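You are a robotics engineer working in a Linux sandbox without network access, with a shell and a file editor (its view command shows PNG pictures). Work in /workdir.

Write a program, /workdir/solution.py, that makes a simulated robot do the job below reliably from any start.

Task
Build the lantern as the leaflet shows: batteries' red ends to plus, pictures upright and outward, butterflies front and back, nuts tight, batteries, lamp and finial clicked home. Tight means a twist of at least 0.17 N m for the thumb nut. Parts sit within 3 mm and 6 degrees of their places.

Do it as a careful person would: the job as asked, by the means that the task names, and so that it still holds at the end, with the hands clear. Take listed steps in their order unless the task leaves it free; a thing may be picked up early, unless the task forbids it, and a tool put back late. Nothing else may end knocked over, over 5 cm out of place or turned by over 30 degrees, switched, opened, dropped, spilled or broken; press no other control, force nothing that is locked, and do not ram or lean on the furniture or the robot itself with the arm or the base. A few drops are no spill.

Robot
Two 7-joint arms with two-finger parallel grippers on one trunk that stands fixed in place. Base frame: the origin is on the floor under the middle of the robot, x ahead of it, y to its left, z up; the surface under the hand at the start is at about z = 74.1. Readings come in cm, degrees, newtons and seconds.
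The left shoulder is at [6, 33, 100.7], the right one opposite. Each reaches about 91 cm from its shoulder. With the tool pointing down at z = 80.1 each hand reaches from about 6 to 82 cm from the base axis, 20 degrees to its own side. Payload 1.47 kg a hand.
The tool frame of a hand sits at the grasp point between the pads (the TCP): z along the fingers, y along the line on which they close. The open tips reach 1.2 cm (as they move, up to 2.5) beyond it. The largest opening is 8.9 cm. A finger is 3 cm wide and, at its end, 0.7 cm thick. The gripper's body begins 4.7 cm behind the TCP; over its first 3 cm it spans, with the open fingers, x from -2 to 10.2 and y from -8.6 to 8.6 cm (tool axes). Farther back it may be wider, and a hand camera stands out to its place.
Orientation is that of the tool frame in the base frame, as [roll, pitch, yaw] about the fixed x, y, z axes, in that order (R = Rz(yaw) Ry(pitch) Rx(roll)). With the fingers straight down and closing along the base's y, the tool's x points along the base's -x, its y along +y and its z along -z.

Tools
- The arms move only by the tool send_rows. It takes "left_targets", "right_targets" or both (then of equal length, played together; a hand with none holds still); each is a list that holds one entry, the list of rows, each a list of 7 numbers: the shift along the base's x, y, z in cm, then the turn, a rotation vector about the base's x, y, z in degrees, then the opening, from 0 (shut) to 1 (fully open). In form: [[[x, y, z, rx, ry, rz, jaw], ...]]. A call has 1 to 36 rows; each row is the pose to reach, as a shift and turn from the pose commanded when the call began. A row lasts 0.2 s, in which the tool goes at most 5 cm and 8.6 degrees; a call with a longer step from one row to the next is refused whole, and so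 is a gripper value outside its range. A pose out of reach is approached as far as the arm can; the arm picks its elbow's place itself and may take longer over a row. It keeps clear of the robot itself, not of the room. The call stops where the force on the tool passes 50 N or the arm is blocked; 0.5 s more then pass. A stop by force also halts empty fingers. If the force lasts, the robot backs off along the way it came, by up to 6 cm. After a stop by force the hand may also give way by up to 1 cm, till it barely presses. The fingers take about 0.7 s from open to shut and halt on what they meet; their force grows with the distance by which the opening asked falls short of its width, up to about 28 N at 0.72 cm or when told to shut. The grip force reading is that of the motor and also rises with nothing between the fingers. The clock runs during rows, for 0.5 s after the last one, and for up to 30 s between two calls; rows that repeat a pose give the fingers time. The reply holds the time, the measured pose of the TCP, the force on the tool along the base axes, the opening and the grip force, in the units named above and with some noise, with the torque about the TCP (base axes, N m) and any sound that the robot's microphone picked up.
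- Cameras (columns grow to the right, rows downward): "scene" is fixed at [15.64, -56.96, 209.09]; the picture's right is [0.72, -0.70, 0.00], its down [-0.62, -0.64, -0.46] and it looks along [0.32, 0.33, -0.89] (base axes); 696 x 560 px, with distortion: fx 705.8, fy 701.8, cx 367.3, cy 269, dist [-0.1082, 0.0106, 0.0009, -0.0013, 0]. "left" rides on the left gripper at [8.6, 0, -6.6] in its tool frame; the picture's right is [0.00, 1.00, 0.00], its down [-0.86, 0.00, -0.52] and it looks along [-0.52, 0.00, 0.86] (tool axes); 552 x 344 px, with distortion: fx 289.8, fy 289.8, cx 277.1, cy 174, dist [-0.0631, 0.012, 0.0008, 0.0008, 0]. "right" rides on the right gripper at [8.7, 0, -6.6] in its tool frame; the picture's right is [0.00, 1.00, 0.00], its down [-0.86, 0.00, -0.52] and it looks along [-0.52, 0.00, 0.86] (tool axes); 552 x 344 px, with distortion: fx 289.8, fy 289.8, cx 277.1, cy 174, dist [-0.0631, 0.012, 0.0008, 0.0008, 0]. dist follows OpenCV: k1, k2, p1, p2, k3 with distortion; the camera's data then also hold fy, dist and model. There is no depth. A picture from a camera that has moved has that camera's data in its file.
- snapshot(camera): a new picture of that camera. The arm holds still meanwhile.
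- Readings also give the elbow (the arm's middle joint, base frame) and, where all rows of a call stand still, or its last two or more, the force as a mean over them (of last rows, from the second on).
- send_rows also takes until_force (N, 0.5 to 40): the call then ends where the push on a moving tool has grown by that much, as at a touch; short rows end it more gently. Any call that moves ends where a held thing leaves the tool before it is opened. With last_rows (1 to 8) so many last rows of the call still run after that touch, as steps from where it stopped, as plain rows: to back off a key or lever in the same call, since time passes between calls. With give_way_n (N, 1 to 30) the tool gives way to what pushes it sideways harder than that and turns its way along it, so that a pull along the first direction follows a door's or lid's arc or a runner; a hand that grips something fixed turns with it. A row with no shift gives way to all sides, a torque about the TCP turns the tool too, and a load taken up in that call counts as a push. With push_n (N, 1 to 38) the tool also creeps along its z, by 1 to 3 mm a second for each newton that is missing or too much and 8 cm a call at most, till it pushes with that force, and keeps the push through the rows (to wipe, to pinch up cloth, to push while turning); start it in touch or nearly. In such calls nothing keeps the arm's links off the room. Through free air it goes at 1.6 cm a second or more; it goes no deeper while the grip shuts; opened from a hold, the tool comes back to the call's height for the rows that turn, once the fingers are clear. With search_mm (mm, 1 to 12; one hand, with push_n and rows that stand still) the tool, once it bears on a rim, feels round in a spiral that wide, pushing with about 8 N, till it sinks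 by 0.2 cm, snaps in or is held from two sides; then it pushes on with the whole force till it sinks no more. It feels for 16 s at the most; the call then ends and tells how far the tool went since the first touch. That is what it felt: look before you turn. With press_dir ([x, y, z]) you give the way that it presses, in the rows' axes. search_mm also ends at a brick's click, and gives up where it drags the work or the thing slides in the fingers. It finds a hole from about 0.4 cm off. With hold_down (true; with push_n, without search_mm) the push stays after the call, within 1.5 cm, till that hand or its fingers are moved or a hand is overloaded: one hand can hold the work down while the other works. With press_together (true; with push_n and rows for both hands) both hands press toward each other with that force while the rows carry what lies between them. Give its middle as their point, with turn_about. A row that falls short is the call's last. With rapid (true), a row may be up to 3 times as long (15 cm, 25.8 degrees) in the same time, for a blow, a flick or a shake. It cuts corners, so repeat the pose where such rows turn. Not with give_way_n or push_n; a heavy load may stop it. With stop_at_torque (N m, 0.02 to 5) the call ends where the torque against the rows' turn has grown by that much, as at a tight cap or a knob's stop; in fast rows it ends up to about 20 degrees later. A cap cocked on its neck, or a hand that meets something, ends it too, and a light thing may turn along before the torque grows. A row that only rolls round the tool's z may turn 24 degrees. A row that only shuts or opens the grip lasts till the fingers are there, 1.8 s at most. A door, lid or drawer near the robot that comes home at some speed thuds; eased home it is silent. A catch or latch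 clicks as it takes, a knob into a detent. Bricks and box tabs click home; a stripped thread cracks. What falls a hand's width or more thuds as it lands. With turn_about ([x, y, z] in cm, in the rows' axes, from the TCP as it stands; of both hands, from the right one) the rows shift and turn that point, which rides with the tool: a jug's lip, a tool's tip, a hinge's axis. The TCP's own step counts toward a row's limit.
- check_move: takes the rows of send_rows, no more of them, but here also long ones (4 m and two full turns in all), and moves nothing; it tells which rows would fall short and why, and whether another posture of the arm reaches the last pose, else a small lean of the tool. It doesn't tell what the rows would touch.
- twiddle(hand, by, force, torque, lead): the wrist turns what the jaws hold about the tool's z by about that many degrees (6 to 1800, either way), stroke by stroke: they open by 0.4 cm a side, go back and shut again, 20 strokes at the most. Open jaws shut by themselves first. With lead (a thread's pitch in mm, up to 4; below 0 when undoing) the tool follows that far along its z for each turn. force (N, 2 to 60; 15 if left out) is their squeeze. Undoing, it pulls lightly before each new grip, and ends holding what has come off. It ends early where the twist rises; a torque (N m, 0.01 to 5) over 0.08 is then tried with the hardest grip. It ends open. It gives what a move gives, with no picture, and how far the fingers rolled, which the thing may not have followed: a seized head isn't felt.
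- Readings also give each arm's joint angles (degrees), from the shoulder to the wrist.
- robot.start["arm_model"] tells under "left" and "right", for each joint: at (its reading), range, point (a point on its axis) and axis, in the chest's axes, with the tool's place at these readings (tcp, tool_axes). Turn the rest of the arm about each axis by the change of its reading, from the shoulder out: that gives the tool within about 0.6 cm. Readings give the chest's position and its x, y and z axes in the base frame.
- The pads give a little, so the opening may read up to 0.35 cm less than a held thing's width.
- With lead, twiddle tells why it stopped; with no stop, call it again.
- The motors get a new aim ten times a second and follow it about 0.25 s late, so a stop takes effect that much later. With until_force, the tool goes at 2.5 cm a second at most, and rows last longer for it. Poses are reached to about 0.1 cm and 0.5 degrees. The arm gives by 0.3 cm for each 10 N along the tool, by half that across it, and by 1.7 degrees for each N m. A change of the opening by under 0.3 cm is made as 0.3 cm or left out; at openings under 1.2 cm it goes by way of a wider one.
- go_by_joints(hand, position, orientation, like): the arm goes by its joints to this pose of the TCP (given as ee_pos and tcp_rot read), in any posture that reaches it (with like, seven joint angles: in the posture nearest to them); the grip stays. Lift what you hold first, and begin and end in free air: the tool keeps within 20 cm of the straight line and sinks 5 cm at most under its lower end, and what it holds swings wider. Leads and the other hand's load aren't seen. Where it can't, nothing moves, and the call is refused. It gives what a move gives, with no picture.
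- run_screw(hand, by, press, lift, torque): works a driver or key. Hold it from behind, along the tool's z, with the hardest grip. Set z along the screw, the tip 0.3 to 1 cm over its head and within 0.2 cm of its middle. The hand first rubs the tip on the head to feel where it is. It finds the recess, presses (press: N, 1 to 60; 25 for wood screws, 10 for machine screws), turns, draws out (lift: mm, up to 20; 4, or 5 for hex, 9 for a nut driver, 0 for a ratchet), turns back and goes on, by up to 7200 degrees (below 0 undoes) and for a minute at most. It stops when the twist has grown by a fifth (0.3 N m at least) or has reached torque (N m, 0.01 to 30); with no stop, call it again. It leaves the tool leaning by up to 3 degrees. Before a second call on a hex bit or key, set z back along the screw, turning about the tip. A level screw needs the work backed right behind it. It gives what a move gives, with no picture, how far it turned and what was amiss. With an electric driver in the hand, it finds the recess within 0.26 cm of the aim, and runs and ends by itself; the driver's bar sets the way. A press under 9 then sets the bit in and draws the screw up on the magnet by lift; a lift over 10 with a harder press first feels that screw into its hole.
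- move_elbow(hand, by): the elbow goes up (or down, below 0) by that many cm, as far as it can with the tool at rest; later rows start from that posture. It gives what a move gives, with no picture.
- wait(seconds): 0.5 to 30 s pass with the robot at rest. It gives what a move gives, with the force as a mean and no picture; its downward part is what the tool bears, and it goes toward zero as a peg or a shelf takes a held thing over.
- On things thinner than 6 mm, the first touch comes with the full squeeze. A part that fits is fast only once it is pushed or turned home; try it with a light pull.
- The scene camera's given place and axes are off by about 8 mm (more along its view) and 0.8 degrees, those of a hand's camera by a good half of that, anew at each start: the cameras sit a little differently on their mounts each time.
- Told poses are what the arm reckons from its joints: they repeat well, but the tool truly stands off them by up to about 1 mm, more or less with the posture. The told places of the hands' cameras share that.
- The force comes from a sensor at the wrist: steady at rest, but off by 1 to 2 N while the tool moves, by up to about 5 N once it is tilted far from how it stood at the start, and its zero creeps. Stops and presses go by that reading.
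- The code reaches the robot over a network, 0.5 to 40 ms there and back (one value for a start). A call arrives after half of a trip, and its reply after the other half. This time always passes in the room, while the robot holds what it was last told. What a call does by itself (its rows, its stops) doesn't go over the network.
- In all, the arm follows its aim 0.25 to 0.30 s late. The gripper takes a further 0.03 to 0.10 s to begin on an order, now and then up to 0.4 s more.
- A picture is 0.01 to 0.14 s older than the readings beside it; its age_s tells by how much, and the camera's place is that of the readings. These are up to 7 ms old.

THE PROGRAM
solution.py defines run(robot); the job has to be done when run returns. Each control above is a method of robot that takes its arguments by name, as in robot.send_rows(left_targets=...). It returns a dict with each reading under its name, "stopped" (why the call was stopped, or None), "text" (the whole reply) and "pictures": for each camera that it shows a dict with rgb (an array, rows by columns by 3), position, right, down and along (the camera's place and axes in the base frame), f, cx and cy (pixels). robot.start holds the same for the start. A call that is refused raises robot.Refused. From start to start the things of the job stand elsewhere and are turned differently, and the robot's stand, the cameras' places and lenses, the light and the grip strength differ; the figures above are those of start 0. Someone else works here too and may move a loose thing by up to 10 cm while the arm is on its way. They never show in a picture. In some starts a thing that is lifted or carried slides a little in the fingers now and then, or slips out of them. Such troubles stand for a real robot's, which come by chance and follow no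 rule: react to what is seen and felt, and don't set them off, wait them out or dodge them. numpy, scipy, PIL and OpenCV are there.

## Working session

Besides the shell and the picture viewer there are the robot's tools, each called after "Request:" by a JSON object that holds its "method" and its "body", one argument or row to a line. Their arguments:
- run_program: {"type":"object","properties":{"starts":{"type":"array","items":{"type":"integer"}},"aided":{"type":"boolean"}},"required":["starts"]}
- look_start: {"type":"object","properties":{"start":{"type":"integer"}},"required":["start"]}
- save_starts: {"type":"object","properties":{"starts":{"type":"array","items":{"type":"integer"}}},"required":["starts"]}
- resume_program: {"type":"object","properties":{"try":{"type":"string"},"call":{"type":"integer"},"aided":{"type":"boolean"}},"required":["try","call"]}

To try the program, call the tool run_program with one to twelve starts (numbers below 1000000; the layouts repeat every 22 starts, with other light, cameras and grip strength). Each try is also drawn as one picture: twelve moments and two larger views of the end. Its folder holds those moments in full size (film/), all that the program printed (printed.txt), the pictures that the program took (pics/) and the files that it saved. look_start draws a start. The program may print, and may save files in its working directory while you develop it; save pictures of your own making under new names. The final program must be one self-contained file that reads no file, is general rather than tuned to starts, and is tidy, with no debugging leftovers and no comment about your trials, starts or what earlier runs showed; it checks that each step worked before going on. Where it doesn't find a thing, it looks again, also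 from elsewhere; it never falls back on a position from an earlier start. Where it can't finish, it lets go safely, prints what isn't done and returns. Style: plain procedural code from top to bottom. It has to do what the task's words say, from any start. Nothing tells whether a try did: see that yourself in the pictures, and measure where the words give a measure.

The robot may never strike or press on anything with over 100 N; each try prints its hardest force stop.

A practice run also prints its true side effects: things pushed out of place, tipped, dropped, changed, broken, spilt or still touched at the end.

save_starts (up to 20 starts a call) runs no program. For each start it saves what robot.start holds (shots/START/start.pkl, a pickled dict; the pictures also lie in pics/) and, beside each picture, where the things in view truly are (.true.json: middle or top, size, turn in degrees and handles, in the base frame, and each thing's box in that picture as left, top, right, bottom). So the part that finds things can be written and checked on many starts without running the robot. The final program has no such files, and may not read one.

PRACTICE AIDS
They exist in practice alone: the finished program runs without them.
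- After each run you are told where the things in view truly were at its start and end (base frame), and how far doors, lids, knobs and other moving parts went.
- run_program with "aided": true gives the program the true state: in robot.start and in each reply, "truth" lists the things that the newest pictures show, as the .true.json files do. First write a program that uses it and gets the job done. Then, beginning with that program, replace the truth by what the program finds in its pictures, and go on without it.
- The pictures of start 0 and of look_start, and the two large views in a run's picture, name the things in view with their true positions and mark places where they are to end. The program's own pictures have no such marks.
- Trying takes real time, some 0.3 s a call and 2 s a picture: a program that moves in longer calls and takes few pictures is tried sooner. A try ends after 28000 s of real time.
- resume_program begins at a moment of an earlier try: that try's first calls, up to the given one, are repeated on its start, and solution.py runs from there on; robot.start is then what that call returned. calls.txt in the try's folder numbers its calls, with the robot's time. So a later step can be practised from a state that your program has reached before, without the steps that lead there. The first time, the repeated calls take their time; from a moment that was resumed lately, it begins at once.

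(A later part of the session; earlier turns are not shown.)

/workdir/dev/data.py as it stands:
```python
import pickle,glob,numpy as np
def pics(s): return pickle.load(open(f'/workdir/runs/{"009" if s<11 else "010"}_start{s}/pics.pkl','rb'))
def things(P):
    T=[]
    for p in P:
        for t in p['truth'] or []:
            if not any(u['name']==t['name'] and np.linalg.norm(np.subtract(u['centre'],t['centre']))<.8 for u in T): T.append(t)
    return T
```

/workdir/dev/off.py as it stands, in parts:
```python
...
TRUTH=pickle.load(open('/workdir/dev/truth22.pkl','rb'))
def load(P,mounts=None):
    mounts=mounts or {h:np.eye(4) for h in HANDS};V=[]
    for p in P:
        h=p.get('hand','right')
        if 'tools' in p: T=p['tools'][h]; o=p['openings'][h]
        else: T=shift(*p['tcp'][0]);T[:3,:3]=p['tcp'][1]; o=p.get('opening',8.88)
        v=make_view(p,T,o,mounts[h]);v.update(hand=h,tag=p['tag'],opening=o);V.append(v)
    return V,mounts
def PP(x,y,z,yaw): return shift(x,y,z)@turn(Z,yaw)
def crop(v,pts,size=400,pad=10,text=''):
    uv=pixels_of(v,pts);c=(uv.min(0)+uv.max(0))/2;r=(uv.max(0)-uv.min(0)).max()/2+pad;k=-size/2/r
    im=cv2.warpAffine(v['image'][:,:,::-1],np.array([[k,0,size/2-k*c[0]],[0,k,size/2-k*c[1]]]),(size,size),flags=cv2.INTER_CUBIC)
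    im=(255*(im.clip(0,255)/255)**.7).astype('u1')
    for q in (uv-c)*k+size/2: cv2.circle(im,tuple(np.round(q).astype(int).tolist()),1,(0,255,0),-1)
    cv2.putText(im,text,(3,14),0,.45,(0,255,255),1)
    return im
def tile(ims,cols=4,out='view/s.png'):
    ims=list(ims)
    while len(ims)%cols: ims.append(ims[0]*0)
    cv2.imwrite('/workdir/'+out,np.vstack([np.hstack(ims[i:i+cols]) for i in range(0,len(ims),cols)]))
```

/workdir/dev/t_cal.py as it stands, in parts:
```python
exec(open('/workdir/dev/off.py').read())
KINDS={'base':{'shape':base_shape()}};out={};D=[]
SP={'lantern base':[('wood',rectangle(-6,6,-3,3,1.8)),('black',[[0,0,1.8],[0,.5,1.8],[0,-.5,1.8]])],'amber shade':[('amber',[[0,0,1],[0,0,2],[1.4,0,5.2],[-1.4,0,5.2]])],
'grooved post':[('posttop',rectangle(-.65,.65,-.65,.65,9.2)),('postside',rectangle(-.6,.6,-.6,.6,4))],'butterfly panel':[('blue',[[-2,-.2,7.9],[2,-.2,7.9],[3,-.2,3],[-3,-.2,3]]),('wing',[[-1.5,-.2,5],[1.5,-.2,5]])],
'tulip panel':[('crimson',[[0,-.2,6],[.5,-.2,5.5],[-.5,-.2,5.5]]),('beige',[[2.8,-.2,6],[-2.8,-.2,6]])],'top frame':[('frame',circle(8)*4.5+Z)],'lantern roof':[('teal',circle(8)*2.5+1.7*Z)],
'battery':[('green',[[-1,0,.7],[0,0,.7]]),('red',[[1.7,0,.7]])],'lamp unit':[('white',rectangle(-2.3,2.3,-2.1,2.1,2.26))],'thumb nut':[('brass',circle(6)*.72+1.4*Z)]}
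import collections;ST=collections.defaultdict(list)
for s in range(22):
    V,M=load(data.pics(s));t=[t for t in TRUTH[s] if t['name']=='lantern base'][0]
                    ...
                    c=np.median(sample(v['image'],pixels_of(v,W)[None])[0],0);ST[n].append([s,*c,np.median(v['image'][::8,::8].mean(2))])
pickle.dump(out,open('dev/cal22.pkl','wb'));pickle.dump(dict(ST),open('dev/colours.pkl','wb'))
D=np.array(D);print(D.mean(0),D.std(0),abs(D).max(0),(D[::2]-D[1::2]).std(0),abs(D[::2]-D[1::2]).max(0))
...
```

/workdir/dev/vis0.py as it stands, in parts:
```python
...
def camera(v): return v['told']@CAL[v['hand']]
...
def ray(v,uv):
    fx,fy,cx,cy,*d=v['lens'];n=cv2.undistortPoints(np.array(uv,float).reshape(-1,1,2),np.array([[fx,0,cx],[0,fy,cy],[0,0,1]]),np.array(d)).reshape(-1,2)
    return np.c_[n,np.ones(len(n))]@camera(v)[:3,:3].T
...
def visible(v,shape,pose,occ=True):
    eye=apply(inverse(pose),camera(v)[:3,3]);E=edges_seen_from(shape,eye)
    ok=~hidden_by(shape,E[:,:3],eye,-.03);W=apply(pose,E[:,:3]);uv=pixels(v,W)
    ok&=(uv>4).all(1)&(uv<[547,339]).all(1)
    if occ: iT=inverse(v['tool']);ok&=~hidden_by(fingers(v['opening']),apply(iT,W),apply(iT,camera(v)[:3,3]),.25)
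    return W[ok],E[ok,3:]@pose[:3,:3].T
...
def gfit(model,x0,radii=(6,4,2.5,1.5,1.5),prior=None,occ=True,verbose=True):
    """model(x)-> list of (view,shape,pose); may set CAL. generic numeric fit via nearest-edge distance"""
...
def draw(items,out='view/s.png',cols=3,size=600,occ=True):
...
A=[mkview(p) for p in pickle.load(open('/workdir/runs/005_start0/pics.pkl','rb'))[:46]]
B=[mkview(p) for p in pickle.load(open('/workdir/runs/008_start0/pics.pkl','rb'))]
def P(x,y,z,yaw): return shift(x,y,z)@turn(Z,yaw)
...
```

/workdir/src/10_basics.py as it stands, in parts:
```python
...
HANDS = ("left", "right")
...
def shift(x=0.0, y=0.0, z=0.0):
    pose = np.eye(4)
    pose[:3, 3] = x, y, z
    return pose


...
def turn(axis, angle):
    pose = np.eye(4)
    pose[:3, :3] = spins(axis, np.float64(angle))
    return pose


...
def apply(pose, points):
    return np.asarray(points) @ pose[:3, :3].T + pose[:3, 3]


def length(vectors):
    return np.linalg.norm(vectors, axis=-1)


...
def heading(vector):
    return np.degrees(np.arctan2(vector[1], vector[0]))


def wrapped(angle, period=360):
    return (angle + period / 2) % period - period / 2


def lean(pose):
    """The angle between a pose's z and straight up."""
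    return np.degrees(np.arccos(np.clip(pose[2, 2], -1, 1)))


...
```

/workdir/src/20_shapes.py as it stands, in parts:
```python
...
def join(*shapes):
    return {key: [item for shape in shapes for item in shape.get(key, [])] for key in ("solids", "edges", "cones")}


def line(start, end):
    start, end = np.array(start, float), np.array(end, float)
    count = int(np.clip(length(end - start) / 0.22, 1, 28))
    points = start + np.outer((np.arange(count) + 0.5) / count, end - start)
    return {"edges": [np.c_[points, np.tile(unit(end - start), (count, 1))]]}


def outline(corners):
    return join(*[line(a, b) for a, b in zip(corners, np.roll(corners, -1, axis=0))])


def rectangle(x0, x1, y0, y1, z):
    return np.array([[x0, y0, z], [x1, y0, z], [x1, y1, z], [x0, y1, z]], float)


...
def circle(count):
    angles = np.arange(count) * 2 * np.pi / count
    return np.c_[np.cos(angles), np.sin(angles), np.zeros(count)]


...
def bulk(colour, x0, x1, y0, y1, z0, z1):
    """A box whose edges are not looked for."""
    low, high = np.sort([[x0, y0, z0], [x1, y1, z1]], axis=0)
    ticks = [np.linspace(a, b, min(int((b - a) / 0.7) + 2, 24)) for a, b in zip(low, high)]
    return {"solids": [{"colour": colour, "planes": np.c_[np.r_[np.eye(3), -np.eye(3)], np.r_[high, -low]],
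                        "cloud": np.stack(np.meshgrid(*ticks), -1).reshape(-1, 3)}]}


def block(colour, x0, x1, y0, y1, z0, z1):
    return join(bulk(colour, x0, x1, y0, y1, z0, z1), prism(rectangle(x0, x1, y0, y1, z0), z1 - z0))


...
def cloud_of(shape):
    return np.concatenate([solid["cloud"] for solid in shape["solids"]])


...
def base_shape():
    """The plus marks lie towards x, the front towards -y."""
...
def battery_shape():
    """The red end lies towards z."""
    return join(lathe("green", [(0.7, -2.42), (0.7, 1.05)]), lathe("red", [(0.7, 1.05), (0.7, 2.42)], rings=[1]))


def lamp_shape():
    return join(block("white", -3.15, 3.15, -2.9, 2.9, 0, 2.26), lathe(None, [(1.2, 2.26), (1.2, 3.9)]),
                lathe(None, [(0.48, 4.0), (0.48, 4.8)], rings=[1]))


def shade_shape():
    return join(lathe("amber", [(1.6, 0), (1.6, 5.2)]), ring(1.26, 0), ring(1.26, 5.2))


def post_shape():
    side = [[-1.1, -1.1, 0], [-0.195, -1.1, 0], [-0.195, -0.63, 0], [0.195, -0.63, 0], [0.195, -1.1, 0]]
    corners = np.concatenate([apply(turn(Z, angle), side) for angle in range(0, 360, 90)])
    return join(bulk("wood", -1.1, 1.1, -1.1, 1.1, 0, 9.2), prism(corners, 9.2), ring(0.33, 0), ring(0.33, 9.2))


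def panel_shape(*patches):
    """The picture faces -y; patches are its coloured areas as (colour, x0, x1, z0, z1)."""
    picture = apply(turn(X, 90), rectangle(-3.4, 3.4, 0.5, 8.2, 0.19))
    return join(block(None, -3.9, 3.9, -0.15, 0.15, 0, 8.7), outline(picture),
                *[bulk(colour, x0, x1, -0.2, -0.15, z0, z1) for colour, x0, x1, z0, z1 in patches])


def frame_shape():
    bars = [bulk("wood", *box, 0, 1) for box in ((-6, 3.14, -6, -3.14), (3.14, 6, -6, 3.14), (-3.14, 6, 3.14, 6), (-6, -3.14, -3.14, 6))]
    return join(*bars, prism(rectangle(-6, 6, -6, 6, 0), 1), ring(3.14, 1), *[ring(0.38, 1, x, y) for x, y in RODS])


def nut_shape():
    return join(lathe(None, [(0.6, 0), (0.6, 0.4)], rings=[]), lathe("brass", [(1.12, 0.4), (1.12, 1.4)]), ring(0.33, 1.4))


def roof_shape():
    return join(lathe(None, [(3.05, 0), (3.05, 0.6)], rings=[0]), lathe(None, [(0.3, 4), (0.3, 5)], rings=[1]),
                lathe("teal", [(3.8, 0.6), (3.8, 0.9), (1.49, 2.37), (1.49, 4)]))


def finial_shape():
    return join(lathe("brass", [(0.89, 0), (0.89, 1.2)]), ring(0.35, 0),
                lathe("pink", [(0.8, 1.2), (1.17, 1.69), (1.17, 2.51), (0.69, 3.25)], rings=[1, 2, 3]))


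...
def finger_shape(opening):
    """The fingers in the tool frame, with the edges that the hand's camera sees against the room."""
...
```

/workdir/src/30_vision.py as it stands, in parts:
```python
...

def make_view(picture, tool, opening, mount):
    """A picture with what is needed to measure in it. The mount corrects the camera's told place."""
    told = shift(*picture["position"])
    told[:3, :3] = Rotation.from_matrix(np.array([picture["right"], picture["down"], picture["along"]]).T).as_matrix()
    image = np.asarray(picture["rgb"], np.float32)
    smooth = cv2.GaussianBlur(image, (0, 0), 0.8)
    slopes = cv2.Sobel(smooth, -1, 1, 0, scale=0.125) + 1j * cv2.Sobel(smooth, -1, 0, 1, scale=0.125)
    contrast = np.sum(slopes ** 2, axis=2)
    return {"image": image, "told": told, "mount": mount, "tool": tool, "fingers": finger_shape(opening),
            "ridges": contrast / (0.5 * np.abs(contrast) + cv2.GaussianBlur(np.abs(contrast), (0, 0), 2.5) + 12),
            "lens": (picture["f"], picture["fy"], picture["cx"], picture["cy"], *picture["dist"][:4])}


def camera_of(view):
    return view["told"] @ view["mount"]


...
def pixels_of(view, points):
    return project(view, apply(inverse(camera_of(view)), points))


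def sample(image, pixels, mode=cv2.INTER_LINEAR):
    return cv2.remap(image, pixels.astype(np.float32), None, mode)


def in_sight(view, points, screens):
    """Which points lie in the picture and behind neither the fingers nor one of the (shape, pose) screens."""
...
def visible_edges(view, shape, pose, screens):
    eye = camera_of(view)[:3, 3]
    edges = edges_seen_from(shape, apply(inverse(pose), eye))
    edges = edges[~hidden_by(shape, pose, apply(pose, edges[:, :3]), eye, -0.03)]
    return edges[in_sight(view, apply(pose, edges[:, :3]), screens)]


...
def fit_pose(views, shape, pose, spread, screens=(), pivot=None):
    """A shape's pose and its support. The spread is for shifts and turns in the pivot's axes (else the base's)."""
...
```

```bash
cd /workdir && cat > dev/t_col.py <<'E'
exec(open('/workdir/dev/off.py').read())
src=open('dev/t_cal.py').read();exec(src[src.index('SP={'):src.index('for s in range')])
C=pickle.load(open('dev/cal22.pkl','rb'));TB=[]
for s in range(22):
    V,M=load([p for p in data.pics(s) if p['tag']=='survey'],{h:C[s][h][0] for h in HANDS})
    tab={h:np.median([v['image'][::8,::8] for v in V if v['hand']==h],(0,1,2)) for h in HANDS};TB+=list(tab.values())
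    for t in TRUTH[s]:
        T=PP(*t['centre'][:2],t['centre'][2]-t['size'][2]/2,t['yaw'])
        for n,pts in SP.get(t['name'],[])+[('table',[[0,0,0]])]*(t['name']=='top frame')+[('table',[[0,2.5,0]])]*(t['name']=='battery')+[('pink',[[0,0,2.2]])]*('finial' in t['name']):
            W=apply(T,np.array(pts,float))
            for v in V:
                if in_sight(v,W,[]).all():
                    ST[n].append(np.median(sample(v['image'],pixels_of(v,W)[None])[0],0)/tab[v['hand']])
print(np.percentile(TB,[0,50,100],0))
for n,a in ST.items():
    a=np.array(a);hsv=cv2.cvtColor(a[None].astype('f4'),cv2.COLOR_RGB2HSV)[0];q=[3,15,50,85,97]
    m=heading(np.c_[np.cos(np.radians(hsv[:,0])),np.sin(np.radians(hsv[:,0]))].mean(0))
    print(f'{n:9}',np.percentile(wrapped(hsv[:,0]-m)+m,q).round(),np.percentile(hsv[:,1],q),np.percentile(hsv[:,2],q))
E
python dev/t_col.py
```

```text
[[ 80.   68.   60. ]
 [101.   89.5  80. ]
 [133.  115.  111. ]]
wood      [10. 13. 21. 28. 33.] [0.29 0.33 0.4  0.46 0.52] [0.73 0.85 0.98 1.11 1.22]
black     [-273. -191. -118.  -17.   42.] [0.02 0.03 0.06 0.09 0.11] [0.33 0.41 0.5  0.59 0.72]
amber     [33. 36. 40. 48. 53.] [0.37 0.41 0.47 0.55 0.61] [0.91 1.12 1.39 1.68 1.94]
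posttop   [ 8. 12. 20. 28. 31.] [0.29 0.35 0.44 0.53 0.59] [0.75 0.87 1.01 1.18 1.31]
postside  [11. 16. 22. 29. 32.] [0.38 0.45 0.54 0.64 0.71] [0.3  0.37 0.47 0.61 0.79]
blue      [-166. -161. -156. -151. -146.] [0.23 0.33 0.39 0.46 0.49] [0.72 0.83 1.01 1.21 1.39]
wing      [11. 17. 21. 24. 27.] [0.51 0.65 0.81 0.91 0.96] [0.63 0.76 0.96 1.1  1.28]
crimson   [-18. -15.  -8.  -0.   4.] [0.56 0.71 0.81 0.88 0.92] [0.54 0.66 0.82 0.97 1.13]
beige     [32. 38. 48. 59. 68.] [0.1  0.14 0.19 0.26 0.31] [0.66 0.79 0.95 1.1  1.29]
frame     [ 7. 14. 23. 26. 30.] [0.32 0.37 0.45 0.55 0.64] [0.75 0.88 0.99 1.11 1.27]
table     [-314. -204. -155. -135.  -97.] [0.01 0.02 0.04 0.06 0.08] [0.81 0.95 1.09 1.23 1.32]
teal      [166. 170. 179. 185. 189.] [0.52 0.57 0.61 0.66 0.69] [0.72 0.81 0.93 1.03 1.16]
green     [ 92. 123. 131. 140. 145.] [0.31 0.38 0.49 0.58 0.62] [0.69 0.81 1.02 1.21 1.38]
red       [-11.  -7.   4.  13.  28.] [0.41 0.55 0.7  0.81 0.92] [0.73 1.18 1.51 1.83 2.06]
white     [ -5.  27. 118. 250. 280.] [0.01 0.02 0.04 0.08 0.1 ] [1.52 1.62 1.88 2.17 2.48]
brass     [30. 34. 39. 45. 66.] [0.33 0.55 0.67 0.76 0.82] [0.84 1.   1.38 2.31 2.74]
pink      [-46. -40. -27. -14. -12.] [0.32 0.39 0.47 0.51 0.53] [1.39 1.47 1.75 1.85 1.98]
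```

```bash
cd /workdir && cat > src/25_kinds.py <<'E'


def leaflet_shape():
    return join(bulk("paper", -21, 21, 0, 0.1, 0, 14), bulk(None, -21, 21, 0, 0.1, 14, 29.7),
                outline(apply(turn(X, 90), rectangle(-21, 21, 0, 29.7, 0))))


def lying(radius, middle):
    return shift(-middle, 0, radius) @ turn(Y, 90)


UPRIGHT = np.eye(4)
IN_RACK = shift(z=0.6)

# For each kind: its shape, how many the kit has, and the ways it may rest, each with the turn after which it looks
# the same (0 if round).
KINDS = {
    "base": {"shape": base_shape(), "count": 1, "rests": [(UPRIGHT, 90)]},
    "battery": {"shape": battery_shape(), "count": 2, "rests": [(lying(0.7, 0), 360)]},
    "lamp": {"shape": lamp_shape(), "count": 1, "rests": [(UPRIGHT, 180)]},
    "shade": {"shape": shade_shape(), "count": 1, "rests": [(UPRIGHT, 0), (lying(1.6, 2.6), 180)]},
    "post": {"shape": post_shape(), "count": 4, "rests": [(UPRIGHT, 90), (lying(1.1, 4.6), 180)]},
    "butterfly": {"shape": panel_shape(("blue", -3.4, 3.4, 7.4, 8.2), ("orange", -3, 3, 4.2, 6.8)), "count": 2,
                  "rests": [(IN_RACK, 360)]},
    "tulip": {"shape": panel_shape(("crimson", -1.7, 1.7, 4.6, 7.4)), "count": 2, "rests": [(IN_RACK, 360)]},
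    "frame": {"shape": frame_shape(), "count": 1, "rests": [(UPRIGHT, 90)]},
    "nut": {"shape": nut_shape(), "count": 4, "rests": [(UPRIGHT, 0), (shift(z=1.4) @ turn(Y, 180), 0)]},
    "roof": {"shape": roof_shape(), "count": 1, "rests": [(UPRIGHT, 0)]},
    "finial": {"shape": finial_shape(), "count": 1, "rests": [(UPRIGHT, 0), (lying(1.05, 1.7) @ turn(Y, -6), 360)]},
    "leaflet": {"shape": leaflet_shape(), "count": 1, "rests": [(turn(X, -30), 360)]},
}
E
cat > src/35_find.py <<'E'


# ---------------------------------------------------------------- finding things

# Ranges of hue, saturation and brightness, in a picture that is scaled so that the table is a grey of brightness 1.
COLOURS = {
    "wood": (2, 37, 0.22, 2, 0.15, 1.7), "black": (-999, 999, -1, 0.22, -1, 0.75), "white": (-999, 999, -1, 0.18, 1.42, 9),
    "paper": (-999, 999, -1, 0.3, 1.25, 9), "amber": (28, 60, 0.28, 2, 0.3, 9), "brass": (25, 72, 0.27, 2, 0.4, 9),
    "blue": (184, 226, 0.2, 2, 0.4, 9), "orange": (7, 32, 0.5, 2, 0.4, 9), "crimson": (-26, 8, 0.48, 2, 0.3, 9),
    "teal": (158, 197, 0.35, 2, 0.3, 9), "green": (95, 156, 0.24, 2, 0.3, 9), "red": (-17, 19, 0.45, 2, 0.8, 9),
    "pink": (-55, -3, 0.26, 2, 0.6, 9),
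}


def tint(view, colour):
    """How much each pixel is of a colour, from 0 to 1."""
    if colour not in view["tints"]:
        hue, saturation, value = cv2.split(cv2.cvtColor(cv2.blur(view["image"], (3, 3)) / view["table"], cv2.COLOR_RGB2HSV))
        h0, h1, s0, s1, v0, v1 = COLOURS[colour]
        inside = np.minimum.reduce([((h1 - h0) / 2 - np.abs(wrapped(hue - (h0 + h1) / 2))) / 8, (saturation - s0) / 0.12,
                                    (s1 - saturation) / 0.12, (value - v0) / 0.2, (v1 - value) / 0.2])
        view["tints"][colour] = np.uint8(np.clip(inside + 0.5, 0, 1) * view["open"])
    return view["tints"][colour]


def colour_spots(shape):
    """For each colour of a shape, points that lie well inside its solids of that colour."""
    spots = {}
    for solid in shape["solids"]:
        if solid["colour"]:
            middle, half = solid["cloud"].mean(axis=0), np.ptp(solid["cloud"], axis=0) / 2
            spots.setdefault(solid["colour"], []).extend(middle + (solid["cloud"] - middle) * np.maximum(1 - 0.5 / half, 0.5))
    return {colour: np.random.default_rng(0).permutation(points)[:40] for colour, points in spots.items()}


def spots_around(points):
    """Points beside a group of points, each as high as the highest of those near it."""
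    trials = (points[:, None] + 1.5 * circle(12)).reshape(-1, 3)
    gaps = length(trials[:, None, :2] - points[:, :2])
    trials[:, 2] = np.where(gaps < 2.2, points[:, 2], 0).max(axis=1)
    return trials[gaps.min(axis=1) > 1.35]


def colour_map(views, colour, level):
    """For a grid of points, the share of the views that show a colour there."""
    shown, seen = np.zeros(level.shape[:2], np.float32), np.zeros(level.shape[:2], np.float32)
    for view in views:
        pixels = pixels_of(view, level)
        shown += sample(tint(view, colour), pixels)
        seen += sample(view["open"], pixels)
    return shown / (seen + 40)


def likely_places(views, kind, middle, reach):
    """Poses, on the level of middle and within reach of it, where the colours of a kind show: the best first."""
    cell, shape = 0.4, KINDS[kind]["shape"]
    xs, ys = [np.arange(-r, r, cell) for r in reach]
    grid = np.stack(np.meshgrid(xs, ys, [0]), -1)[:, :, 0] + middle
    maps, found = {}, []
    for rest, period in KINDS[kind]["rests"]:
        footprint = apply(rest, cloud_of(shape))[:, :2]
        patterns = []
        for colour, spots in colour_spots(shape).items():
            inside = apply(rest, spots)
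            outside = spots_around(inside)
            beyond = length(outside[:, None, :2] - footprint).min(axis=1) > 0.6
            outside = outside[beyond] if beyond.sum() > 3 else outside
            patterns.append((colour, inside, outside[::len(outside) // 30 + 1]))
        best, best_yaw = np.zeros(grid.shape[:2], np.float32), np.zeros(grid.shape[:2])
        for yaw in range(0, max(period, 1), 10):
            scores = []
            for colour, inside, outside in patterns:
                scores.append(0)
                for points, weight in ((inside, 1 / len(inside)), (outside, -1 / len(outside))):
                    for x, y, z in np.rint(apply(turn(Z, yaw), points) / [cell, cell, 0.7]):
                        if (colour, z) not in maps:
                            maps[colour, z] = np.pad(colour_map(views, colour, grid + 0.7 * z * Z), 64)
                        scores[-1] += weight * maps[colour, z][64 + int(y):, 64 + int(x):][:len(ys), :len(xs)]
            score = np.prod(np.maximum(scores, 0), axis=0) ** (1 / len(scores))
            best, best_yaw = np.maximum(best, score), np.where(score > best, yaw, best_yaw)
        for row, column in np.argwhere((best >= cv2.dilate(best, np.ones((7, 7)))) & (best > 0.2)):
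            found.append((best[row, column], shift(*grid[row, column]) @ turn(Z, best_yaw[row, column]), rest))
    return sorted(found, key=lambda entry: -entry[0])


def colour_support(views, shape, pose, screens):
    """How well the views show the shape's colours where it is, from 0 to 1."""
    shares = []
    for colour, spots in colour_spots(shape).items():
        spots = apply(pose, spots)
        shown = np.concatenate([sample(tint(view, colour), pixels_of(view, spots)[None])[0][in_sight(view, spots, screens)]
                                for view in views])
        shares += [shown.mean() / 255] if len(shown) else []
    return np.prod(shares) ** (1 / len(shares)) if shares else 0.0
E
python - <<'E'
s=open('/workdir/src/30_vision.py').read()
a=s.index('def make_view');b=s.index('def camera_of')
s=s[:a]+'''def make_view(picture, tool, opening, eye):
    """A picture with what is needed to measure in it. The eye holds what all pictures of its camera share: the
    "mount", which corrects the camera's told place, and the "table", which is the table's colour."""
    told = shift(*picture["position"])
    told[:3, :3] = Rotation.from_matrix(np.array([picture["right"], picture["down"], picture["along"]]).T).as_matrix()
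    image = np.asarray(picture["rgb"], np.float32)
    smooth = cv2.GaussianBlur(image, (0, 0), 0.8)
    slopes = cv2.Sobel(smooth, -1, 1, 0, scale=0.125) + 1j * cv2.Sobel(smooth, -1, 0, 1, scale=0.125)
    contrast = np.sum(slopes ** 2, axis=2)
    view = {**eye, "image": image, "told": told, "tool": tool, "fingers": finger_shape(opening), "tints": {},
            "ridges": contrast / (0.5 * np.abs(contrast) + cv2.GaussianBlur(np.abs(contrast), (0, 0), 2.5) + 12),
            "lens": (picture["f"], picture["fy"], picture["cx"], picture["cy"], *picture["dist"][:4]),
            "open": np.full(image.shape[:2], 255, np.uint8)}
    for solid in view["fingers"]["solids"]:
        cv2.fillConvexPoly(view["open"], cv2.convexHull(np.int32(pixels_of(view, apply(tool, solid["cloud"])))), 0)
    return view


'''+s[b:]
open('/workdir/src/30_vision.py','w').write(s)
s=open('/workdir/dev/off.py').read()
s=s.replace("V=[]\n    for p in P:","V=[]\n    tab={h:np.median([p['rgb'][::8,::8] for p in P if p.get('hand','right')==h][:6] or [P[0]['rgb']],(0,1,2)).astype('f4') for h in HANDS}\n    for p in P:").replace("make_view(p,T,o,mounts[h])","make_view(p,T,o,dict(mount=mounts[h],table=tab[h]))")
open('/workdir/dev/off.py','w').write(s)
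E
cat > dev/t_find.py <<'E'
exec(open('/workdir/dev/off.py').read())
C=pickle.load(open('dev/cal22.pkl','rb'));OUT={}
for s in range(int(sys.argv[1]),22,2):
    V,M=load([p for p in data.pics(s) if p['tag']=='survey'],{h:C[s][h][0] for h in HANDS});z=C[s]['left'][1][2,3]
    for k in KINDS:
        t0=time.process_time();L=likely_places(V,k,[62,-8,z],(34,58));t1=time.process_time();R=[]
        for sc,foot,rest in L[:KINDS[k]['count']*len(KINDS[k]['rests'])+4]:
            T=foot@rest
            for sp in ([.5,.5,.05,.5,.5,8],[.2,.2,.05,1,1,3]): T,q=fit_pose(V,KINDS[k]['shape'],T,sp,pivot=foot)
            c=colour_support(V,KINDS[k]['shape'],T,[]);cl=apply(T,cloud_of(KINDS[k]['shape']));m=(cl.min(0)+cl.max(0))/2
            e=min([length(m-t['centre']) for t in TRUTH[s] if k in t['name']]+[99])
            R.append((sc,q,c,e,T))
        OUT[s,k]=(R,t1-t0,time.process_time()-t1)
pickle.dump(OUT,open(f'dev/find{sys.argv[1]}.pkl','wb'))
E
cat > dev/t_find2.py <<'E'
exec(open('/workdir/dev/off.py').read())
O={**pickle.load(open('dev/find0.pkl','rb')),**pickle.load(open('dev/find1.pkl','rb'))}
for k in KINDS:
    n=KINDS[k]['count'];good=[];bad=[];miss=[]
    for s in range(22):
        R=sorted(O[s,k][0],key=lambda r:-r[1]*r[2]**.5);K=[]
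        for r in R:
            if all(length(r[4][:2,3]-u[4][:2,3])>2.2 for u in K): K.append(r)
        good+=[r[:4] for r in K[:n]];bad+=[r[:4] for r in K[n:]]
        if len(K)<n or (k not in('nut','finial','leaflet') and max(r[3] for r in K[:n])>.3): miss.append(s)
    print(f'{k:9}','good min',np.min(good,0),'med',np.median(good,0),'bad max',np.max(bad,0)[:3] if bad else '',miss,np.mean([O[s,k][1:] for s in range(22)],0))
E
time (python dev/t_find.py 0 & python dev/t_find.py 1; wait); python dev/t_find2.py
```

```text
base      good min [0.62 0.48 0.67 0.01] med [0.72 0.63 0.77 0.1 ] bad max [0.36 0.31 0.42] [] [0.19 0.58]
battery   good min [0.45 0.52 0.38 0.03] med [0.88 0.71 0.88 0.13] bad max [0.25 0.51 0.26] [] [0.23 0.1 ]
lamp      good min [0.51 0.41 0.47 0.04] med [0.8  0.63 0.8  0.14] bad max [0.76 0.4  1.  ] [5, 18] [0.11 0.26]
shade     good min [0.64 0.65 0.84 0.04] med [0.75 0.8  0.98 0.1 ] bad max [0.75 0.6  1.  ] [] [0.18 0.29]
post      good min [0.6  0.34 0.75 0.03] med [0.75 0.7  0.97 0.13] bad max [0.93 0.59 1.  ] [0, 1, 2, 4, 5, 6, 7, 8, 10, 13, 14, 15, 18, 19, 20, 21] [0.22 0.66]
butterfly good min [0.61 0.48 0.26 0.03] med [0.72 0.6  0.69 0.18] bad max [0.39 0.5  0.49] [0, 2, 3, 6, 7, 10, 12, 19] [0.23 0.11]
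tulip     good min [0.58 0.44 0.55 0.04] med [0.7  0.64 0.76 0.14] bad max [0.45 0.49 0.52] [5, 16, 17, 20] [0.15 0.15]
frame     good min [0.83 0.62 0.88 0.03] med [0.91 0.78 0.99 0.11] bad max [0.54 0.46 0.97] [1] [0.05 0.31]
nut       good min [0.68 0.57 0.58 0.02] med [0.94 0.74 0.99 7.9 ] bad max [0.82 0.52 1.  ] [] [0.1  0.45]
roof      good min [0.82 0.53 0.86 0.04] med [0.89 0.63 0.98 0.12] bad max [0.47 0.43 0.45] [] [0.13 0.24]
finial    good min [0.3  0.49 0.16 0.03] med [ 0.55  0.68  0.37 99.  ] bad max [0.43 0.68 0.57] [] [0.22 0.27]
leaflet   good min [ 0.23  0.31  0.42 99.  ] med [ 0.29  0.67  0.71 99.  ] bad max [0.36 0.71 0.98] [] [0.31 0.09]
real	1m3.863s
user	2m6.496s
sys	0m0.347s
```

```bash
cd /workdir && cat > dev/t_find3.py <<'E'
exec(open('/workdir/dev/off.py').read())
O={**pickle.load(open('dev/find0.pkl','rb')),**pickle.load(open('dev/find1.pkl','rb'))};C=pickle.load(open('dev/cal22.pkl','rb'))
for s,k in [(5,'lamp'),(18,'lamp'),(0,'post'),(2,'post'),(0,'butterfly'),(3,'butterfly'),(5,'tulip'),(1,'frame')]:
    print(s,k,[[round(float(x),2) for x in r[:4]]+[round(lean(r[4]))] for r in O[s,k][0]])
ims=[]
for s in range(22):
    V,M=load([p for p in data.pics(s)],{h:C[s][h][0] for h in HANDS})
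    for k in ['finial']+['leaflet']*(s<10):
        r=max(O[s,k][0],key=lambda r:r[1]*r[2]**.5);sh=KINDS[k]['shape']
        v=max(V,key=lambda v:len(visible_edges(v,sh,r[4],[]))/length(camera_of(v)[:3,3]-r[4][:3,3]))
        ims.append(crop(v,apply(r[4],visible_edges(v,sh,r[4],[])[:,:3]),200,8,f'{s} {r[1]:.2f} {r[2]:.2f} {lean(r[4]):.0f}'))
tile(ims,8)
E
python dev/t_find3.py
```

```text
5 lamp [[0.8, 0.46, 0.82, 0.48, 3], [0.55, 0.17, 0.61, 35.86, 0], [0.52, 0.26, 0.9, 46.93, 0], [0.49, 0.2, 0.86, 58.18, 0], [0.49, 0.24, 0.8, 60.29, 1]]
18 lamp [[0.73, 0.45, 0.77, 0.37, 1], [0.64, 0.29, 0.74, 45.63, 1], [0.54, 0.26, 0.93, 57.13, 1], [0.49, 0.23, 0.96, 45.67, 2], [0.49, 0.34, 0.66, 55.72, 0]]
0 post [[0.88, 0.46, 0.72, 23.58, 89], [0.79, 0.42, 0.69, 21.33, 89], [0.77, 0.61, 0.88, 15.69, 90], [0.76, 0.8, 0.97, 0.09, 0], [0.75, 0.73, 0.98, 0.15, 0], [0.74, 0.78, 0.96, 0.08, 0], [0.72, 0.52, 0.95, 0.13, 0], [0.69, 0.59, 0.83, 25.49, 89], [0.68, 0.42, 0.99, 14.26, 90], [0.66, 0.34, 0.97, 19.88, 89], [0.66, 0.45, 0.88, 29.95, 90], [0.64, 0.44, 0.9, 20.03, 0]]
2 post [[0.82, 0.4, 0.69, 16.38, 90], [0.81, 0.46, 0.84, 23.5, 90], [0.8, 0.73, 1.0, 0.13, 0], [0.78, 0.42, 0.64, 13.45, 89], [0.77, 0.69, 0.99, 0.08, 0], [0.77, 0.7, 0.99, 0.06, 0], [0.67, 0.39, 0.85, 9.51, 0], [0.64, 0.26, 0.96, 29.41, 90], [0.62, 0.39, 0.98, 16.95, 91], [0.61, 0.34, 0.65, 37.34, 1], [0.61, 0.36, 0.98, 35.55, 89], [0.61, 0.06, 0.79, 59.64, 0]]
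0 butterfly [[0.63, 0.58, 0.64, 0.68, 1], [0.61, 0.69, 0.48, 0.13, 2]]
3 butterfly [[0.76, 0.53, 0.66, 0.56, 0], [0.72, 0.52, 0.26, 0.13, 1]]
5 tulip [[0.69, 0.46, 0.78, 0.98, 1], [0.67, 0.59, 0.66, 0.14, 1]]
1 frame [[0.91, 0.77, 1.0, 0.36, 0], [0.48, 0.33, 0.96, 32.27, 3], [0.47, 0.27, 0.93, 33.76, 1], [0.35, 0.35, 0.46, 9.04, 1], [0.33, 0.23, 0.32, 9.07, 1]]
```

View /workdir/view/s.png

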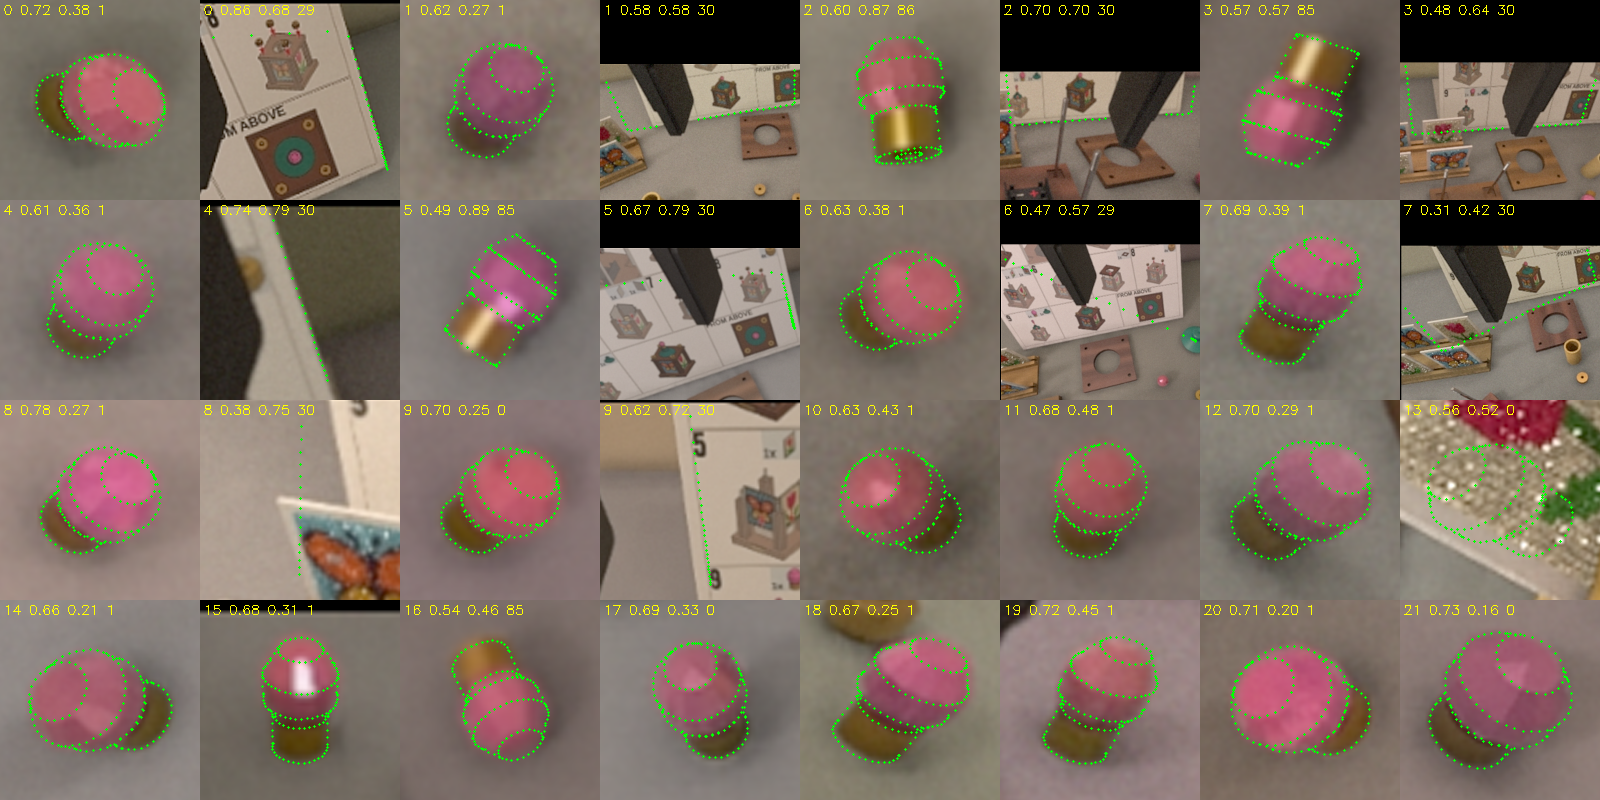

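```bash
cd /workdir && cat > dev/g_rack.py <<'E'
exec(open('dev/vis0.py').read())
z=74.05
def rack(a=10,b=4.9,t=.6,h=2.2,g=.25,w=1.):
    return join(block(-a,a,-b,b,0,t),*[block(-a,a,*sorted([r*3.3+s*g,r*3.3+s*(g+w)]),t,h) for r in(1,-1) for s in(1,-1)],*[{'solids':block(x-3.9,x+3.9,y-.3,y+.3,.6,9.3)['solids']} for x in(5.3,-5.3) for y in(3.3,-3.3)])
V=[A[32],A[33],B[24],B[25],A[28],A[29],A[30],A[31]]
V=[v for v in V if len(visible(v,rack(),P(73.05,-7.7,z,-82))[0])>60];print(len(V))
m=lambda x:[(v,rack(*x[3:]),P(x[0],x[1],z,x[2])) for v in V]
x=gfit(m,[73.05,-7.7,-82,10,4.9,.6,2.2,.25,1],radii=(6,4,3,2,1.5),prior=[.2,.2,1,1,1,.1,.5,.1,.3]);print(x)
items=m(x)[-3:]
def pan(a=3.4,lo=.5,hi=8.2): return join(block(-3.9,3.9,-.15,.15,0,8.7),line([-a,-.19,2],[-a,-.19,hi]),line([a,-.19,2],[a,-.19,hi]),line([-a,-.19,hi],[a,-.19,hi]),{'solids':block(-5,5,-1.3,1.3,-1,1.7)['solids']})
for c in ([70.5,-13.4],[69,-2.9]):
    m=lambda x:[(v,pan(x[4],.5,x[5]),P(x[0],x[1],z+.6,x[2])@turn(X,x[3])) for v in V[:4]]
    x=gfit(m,[*c,-82,0,3.4,8.2],radii=(3,2,1.5,1.5),prior=[.2,.2,1,2,.2,.2]);print(x)
items+=m(x)[2:3]
for v in B[14:16]:
    d=ray(v,[[276,172]])[0];c=camera(v)[:3,3];print(c+d*(z+1-c[2])/d[2])
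c=c+d*(z+1-c[2])/d[2]
items+=[(v,block(-3,3,-3,3,1,1.1),P(c[0],c[1],z,0)) for v in B[14:16]]
draw(items,size=500)
E
python dev/g_rack.py
```

```text
8
n 2230 med 0.265 inl 0.82
[ 73.132  -7.722 -81.909   9.964   4.711   0.091   2.009   0.279   0.758]
n 806 med 0.278 inl 0.85
[ 70.671 -13.448 -81.629   1.726   3.361   8.293]
n 798 med 0.312 inl 0.82
[ 69.231  -2.953 -81.829   2.141   3.31    8.288]
[55.281  2.13  75.05 ]
[55.021  1.568 75.05 ]
```

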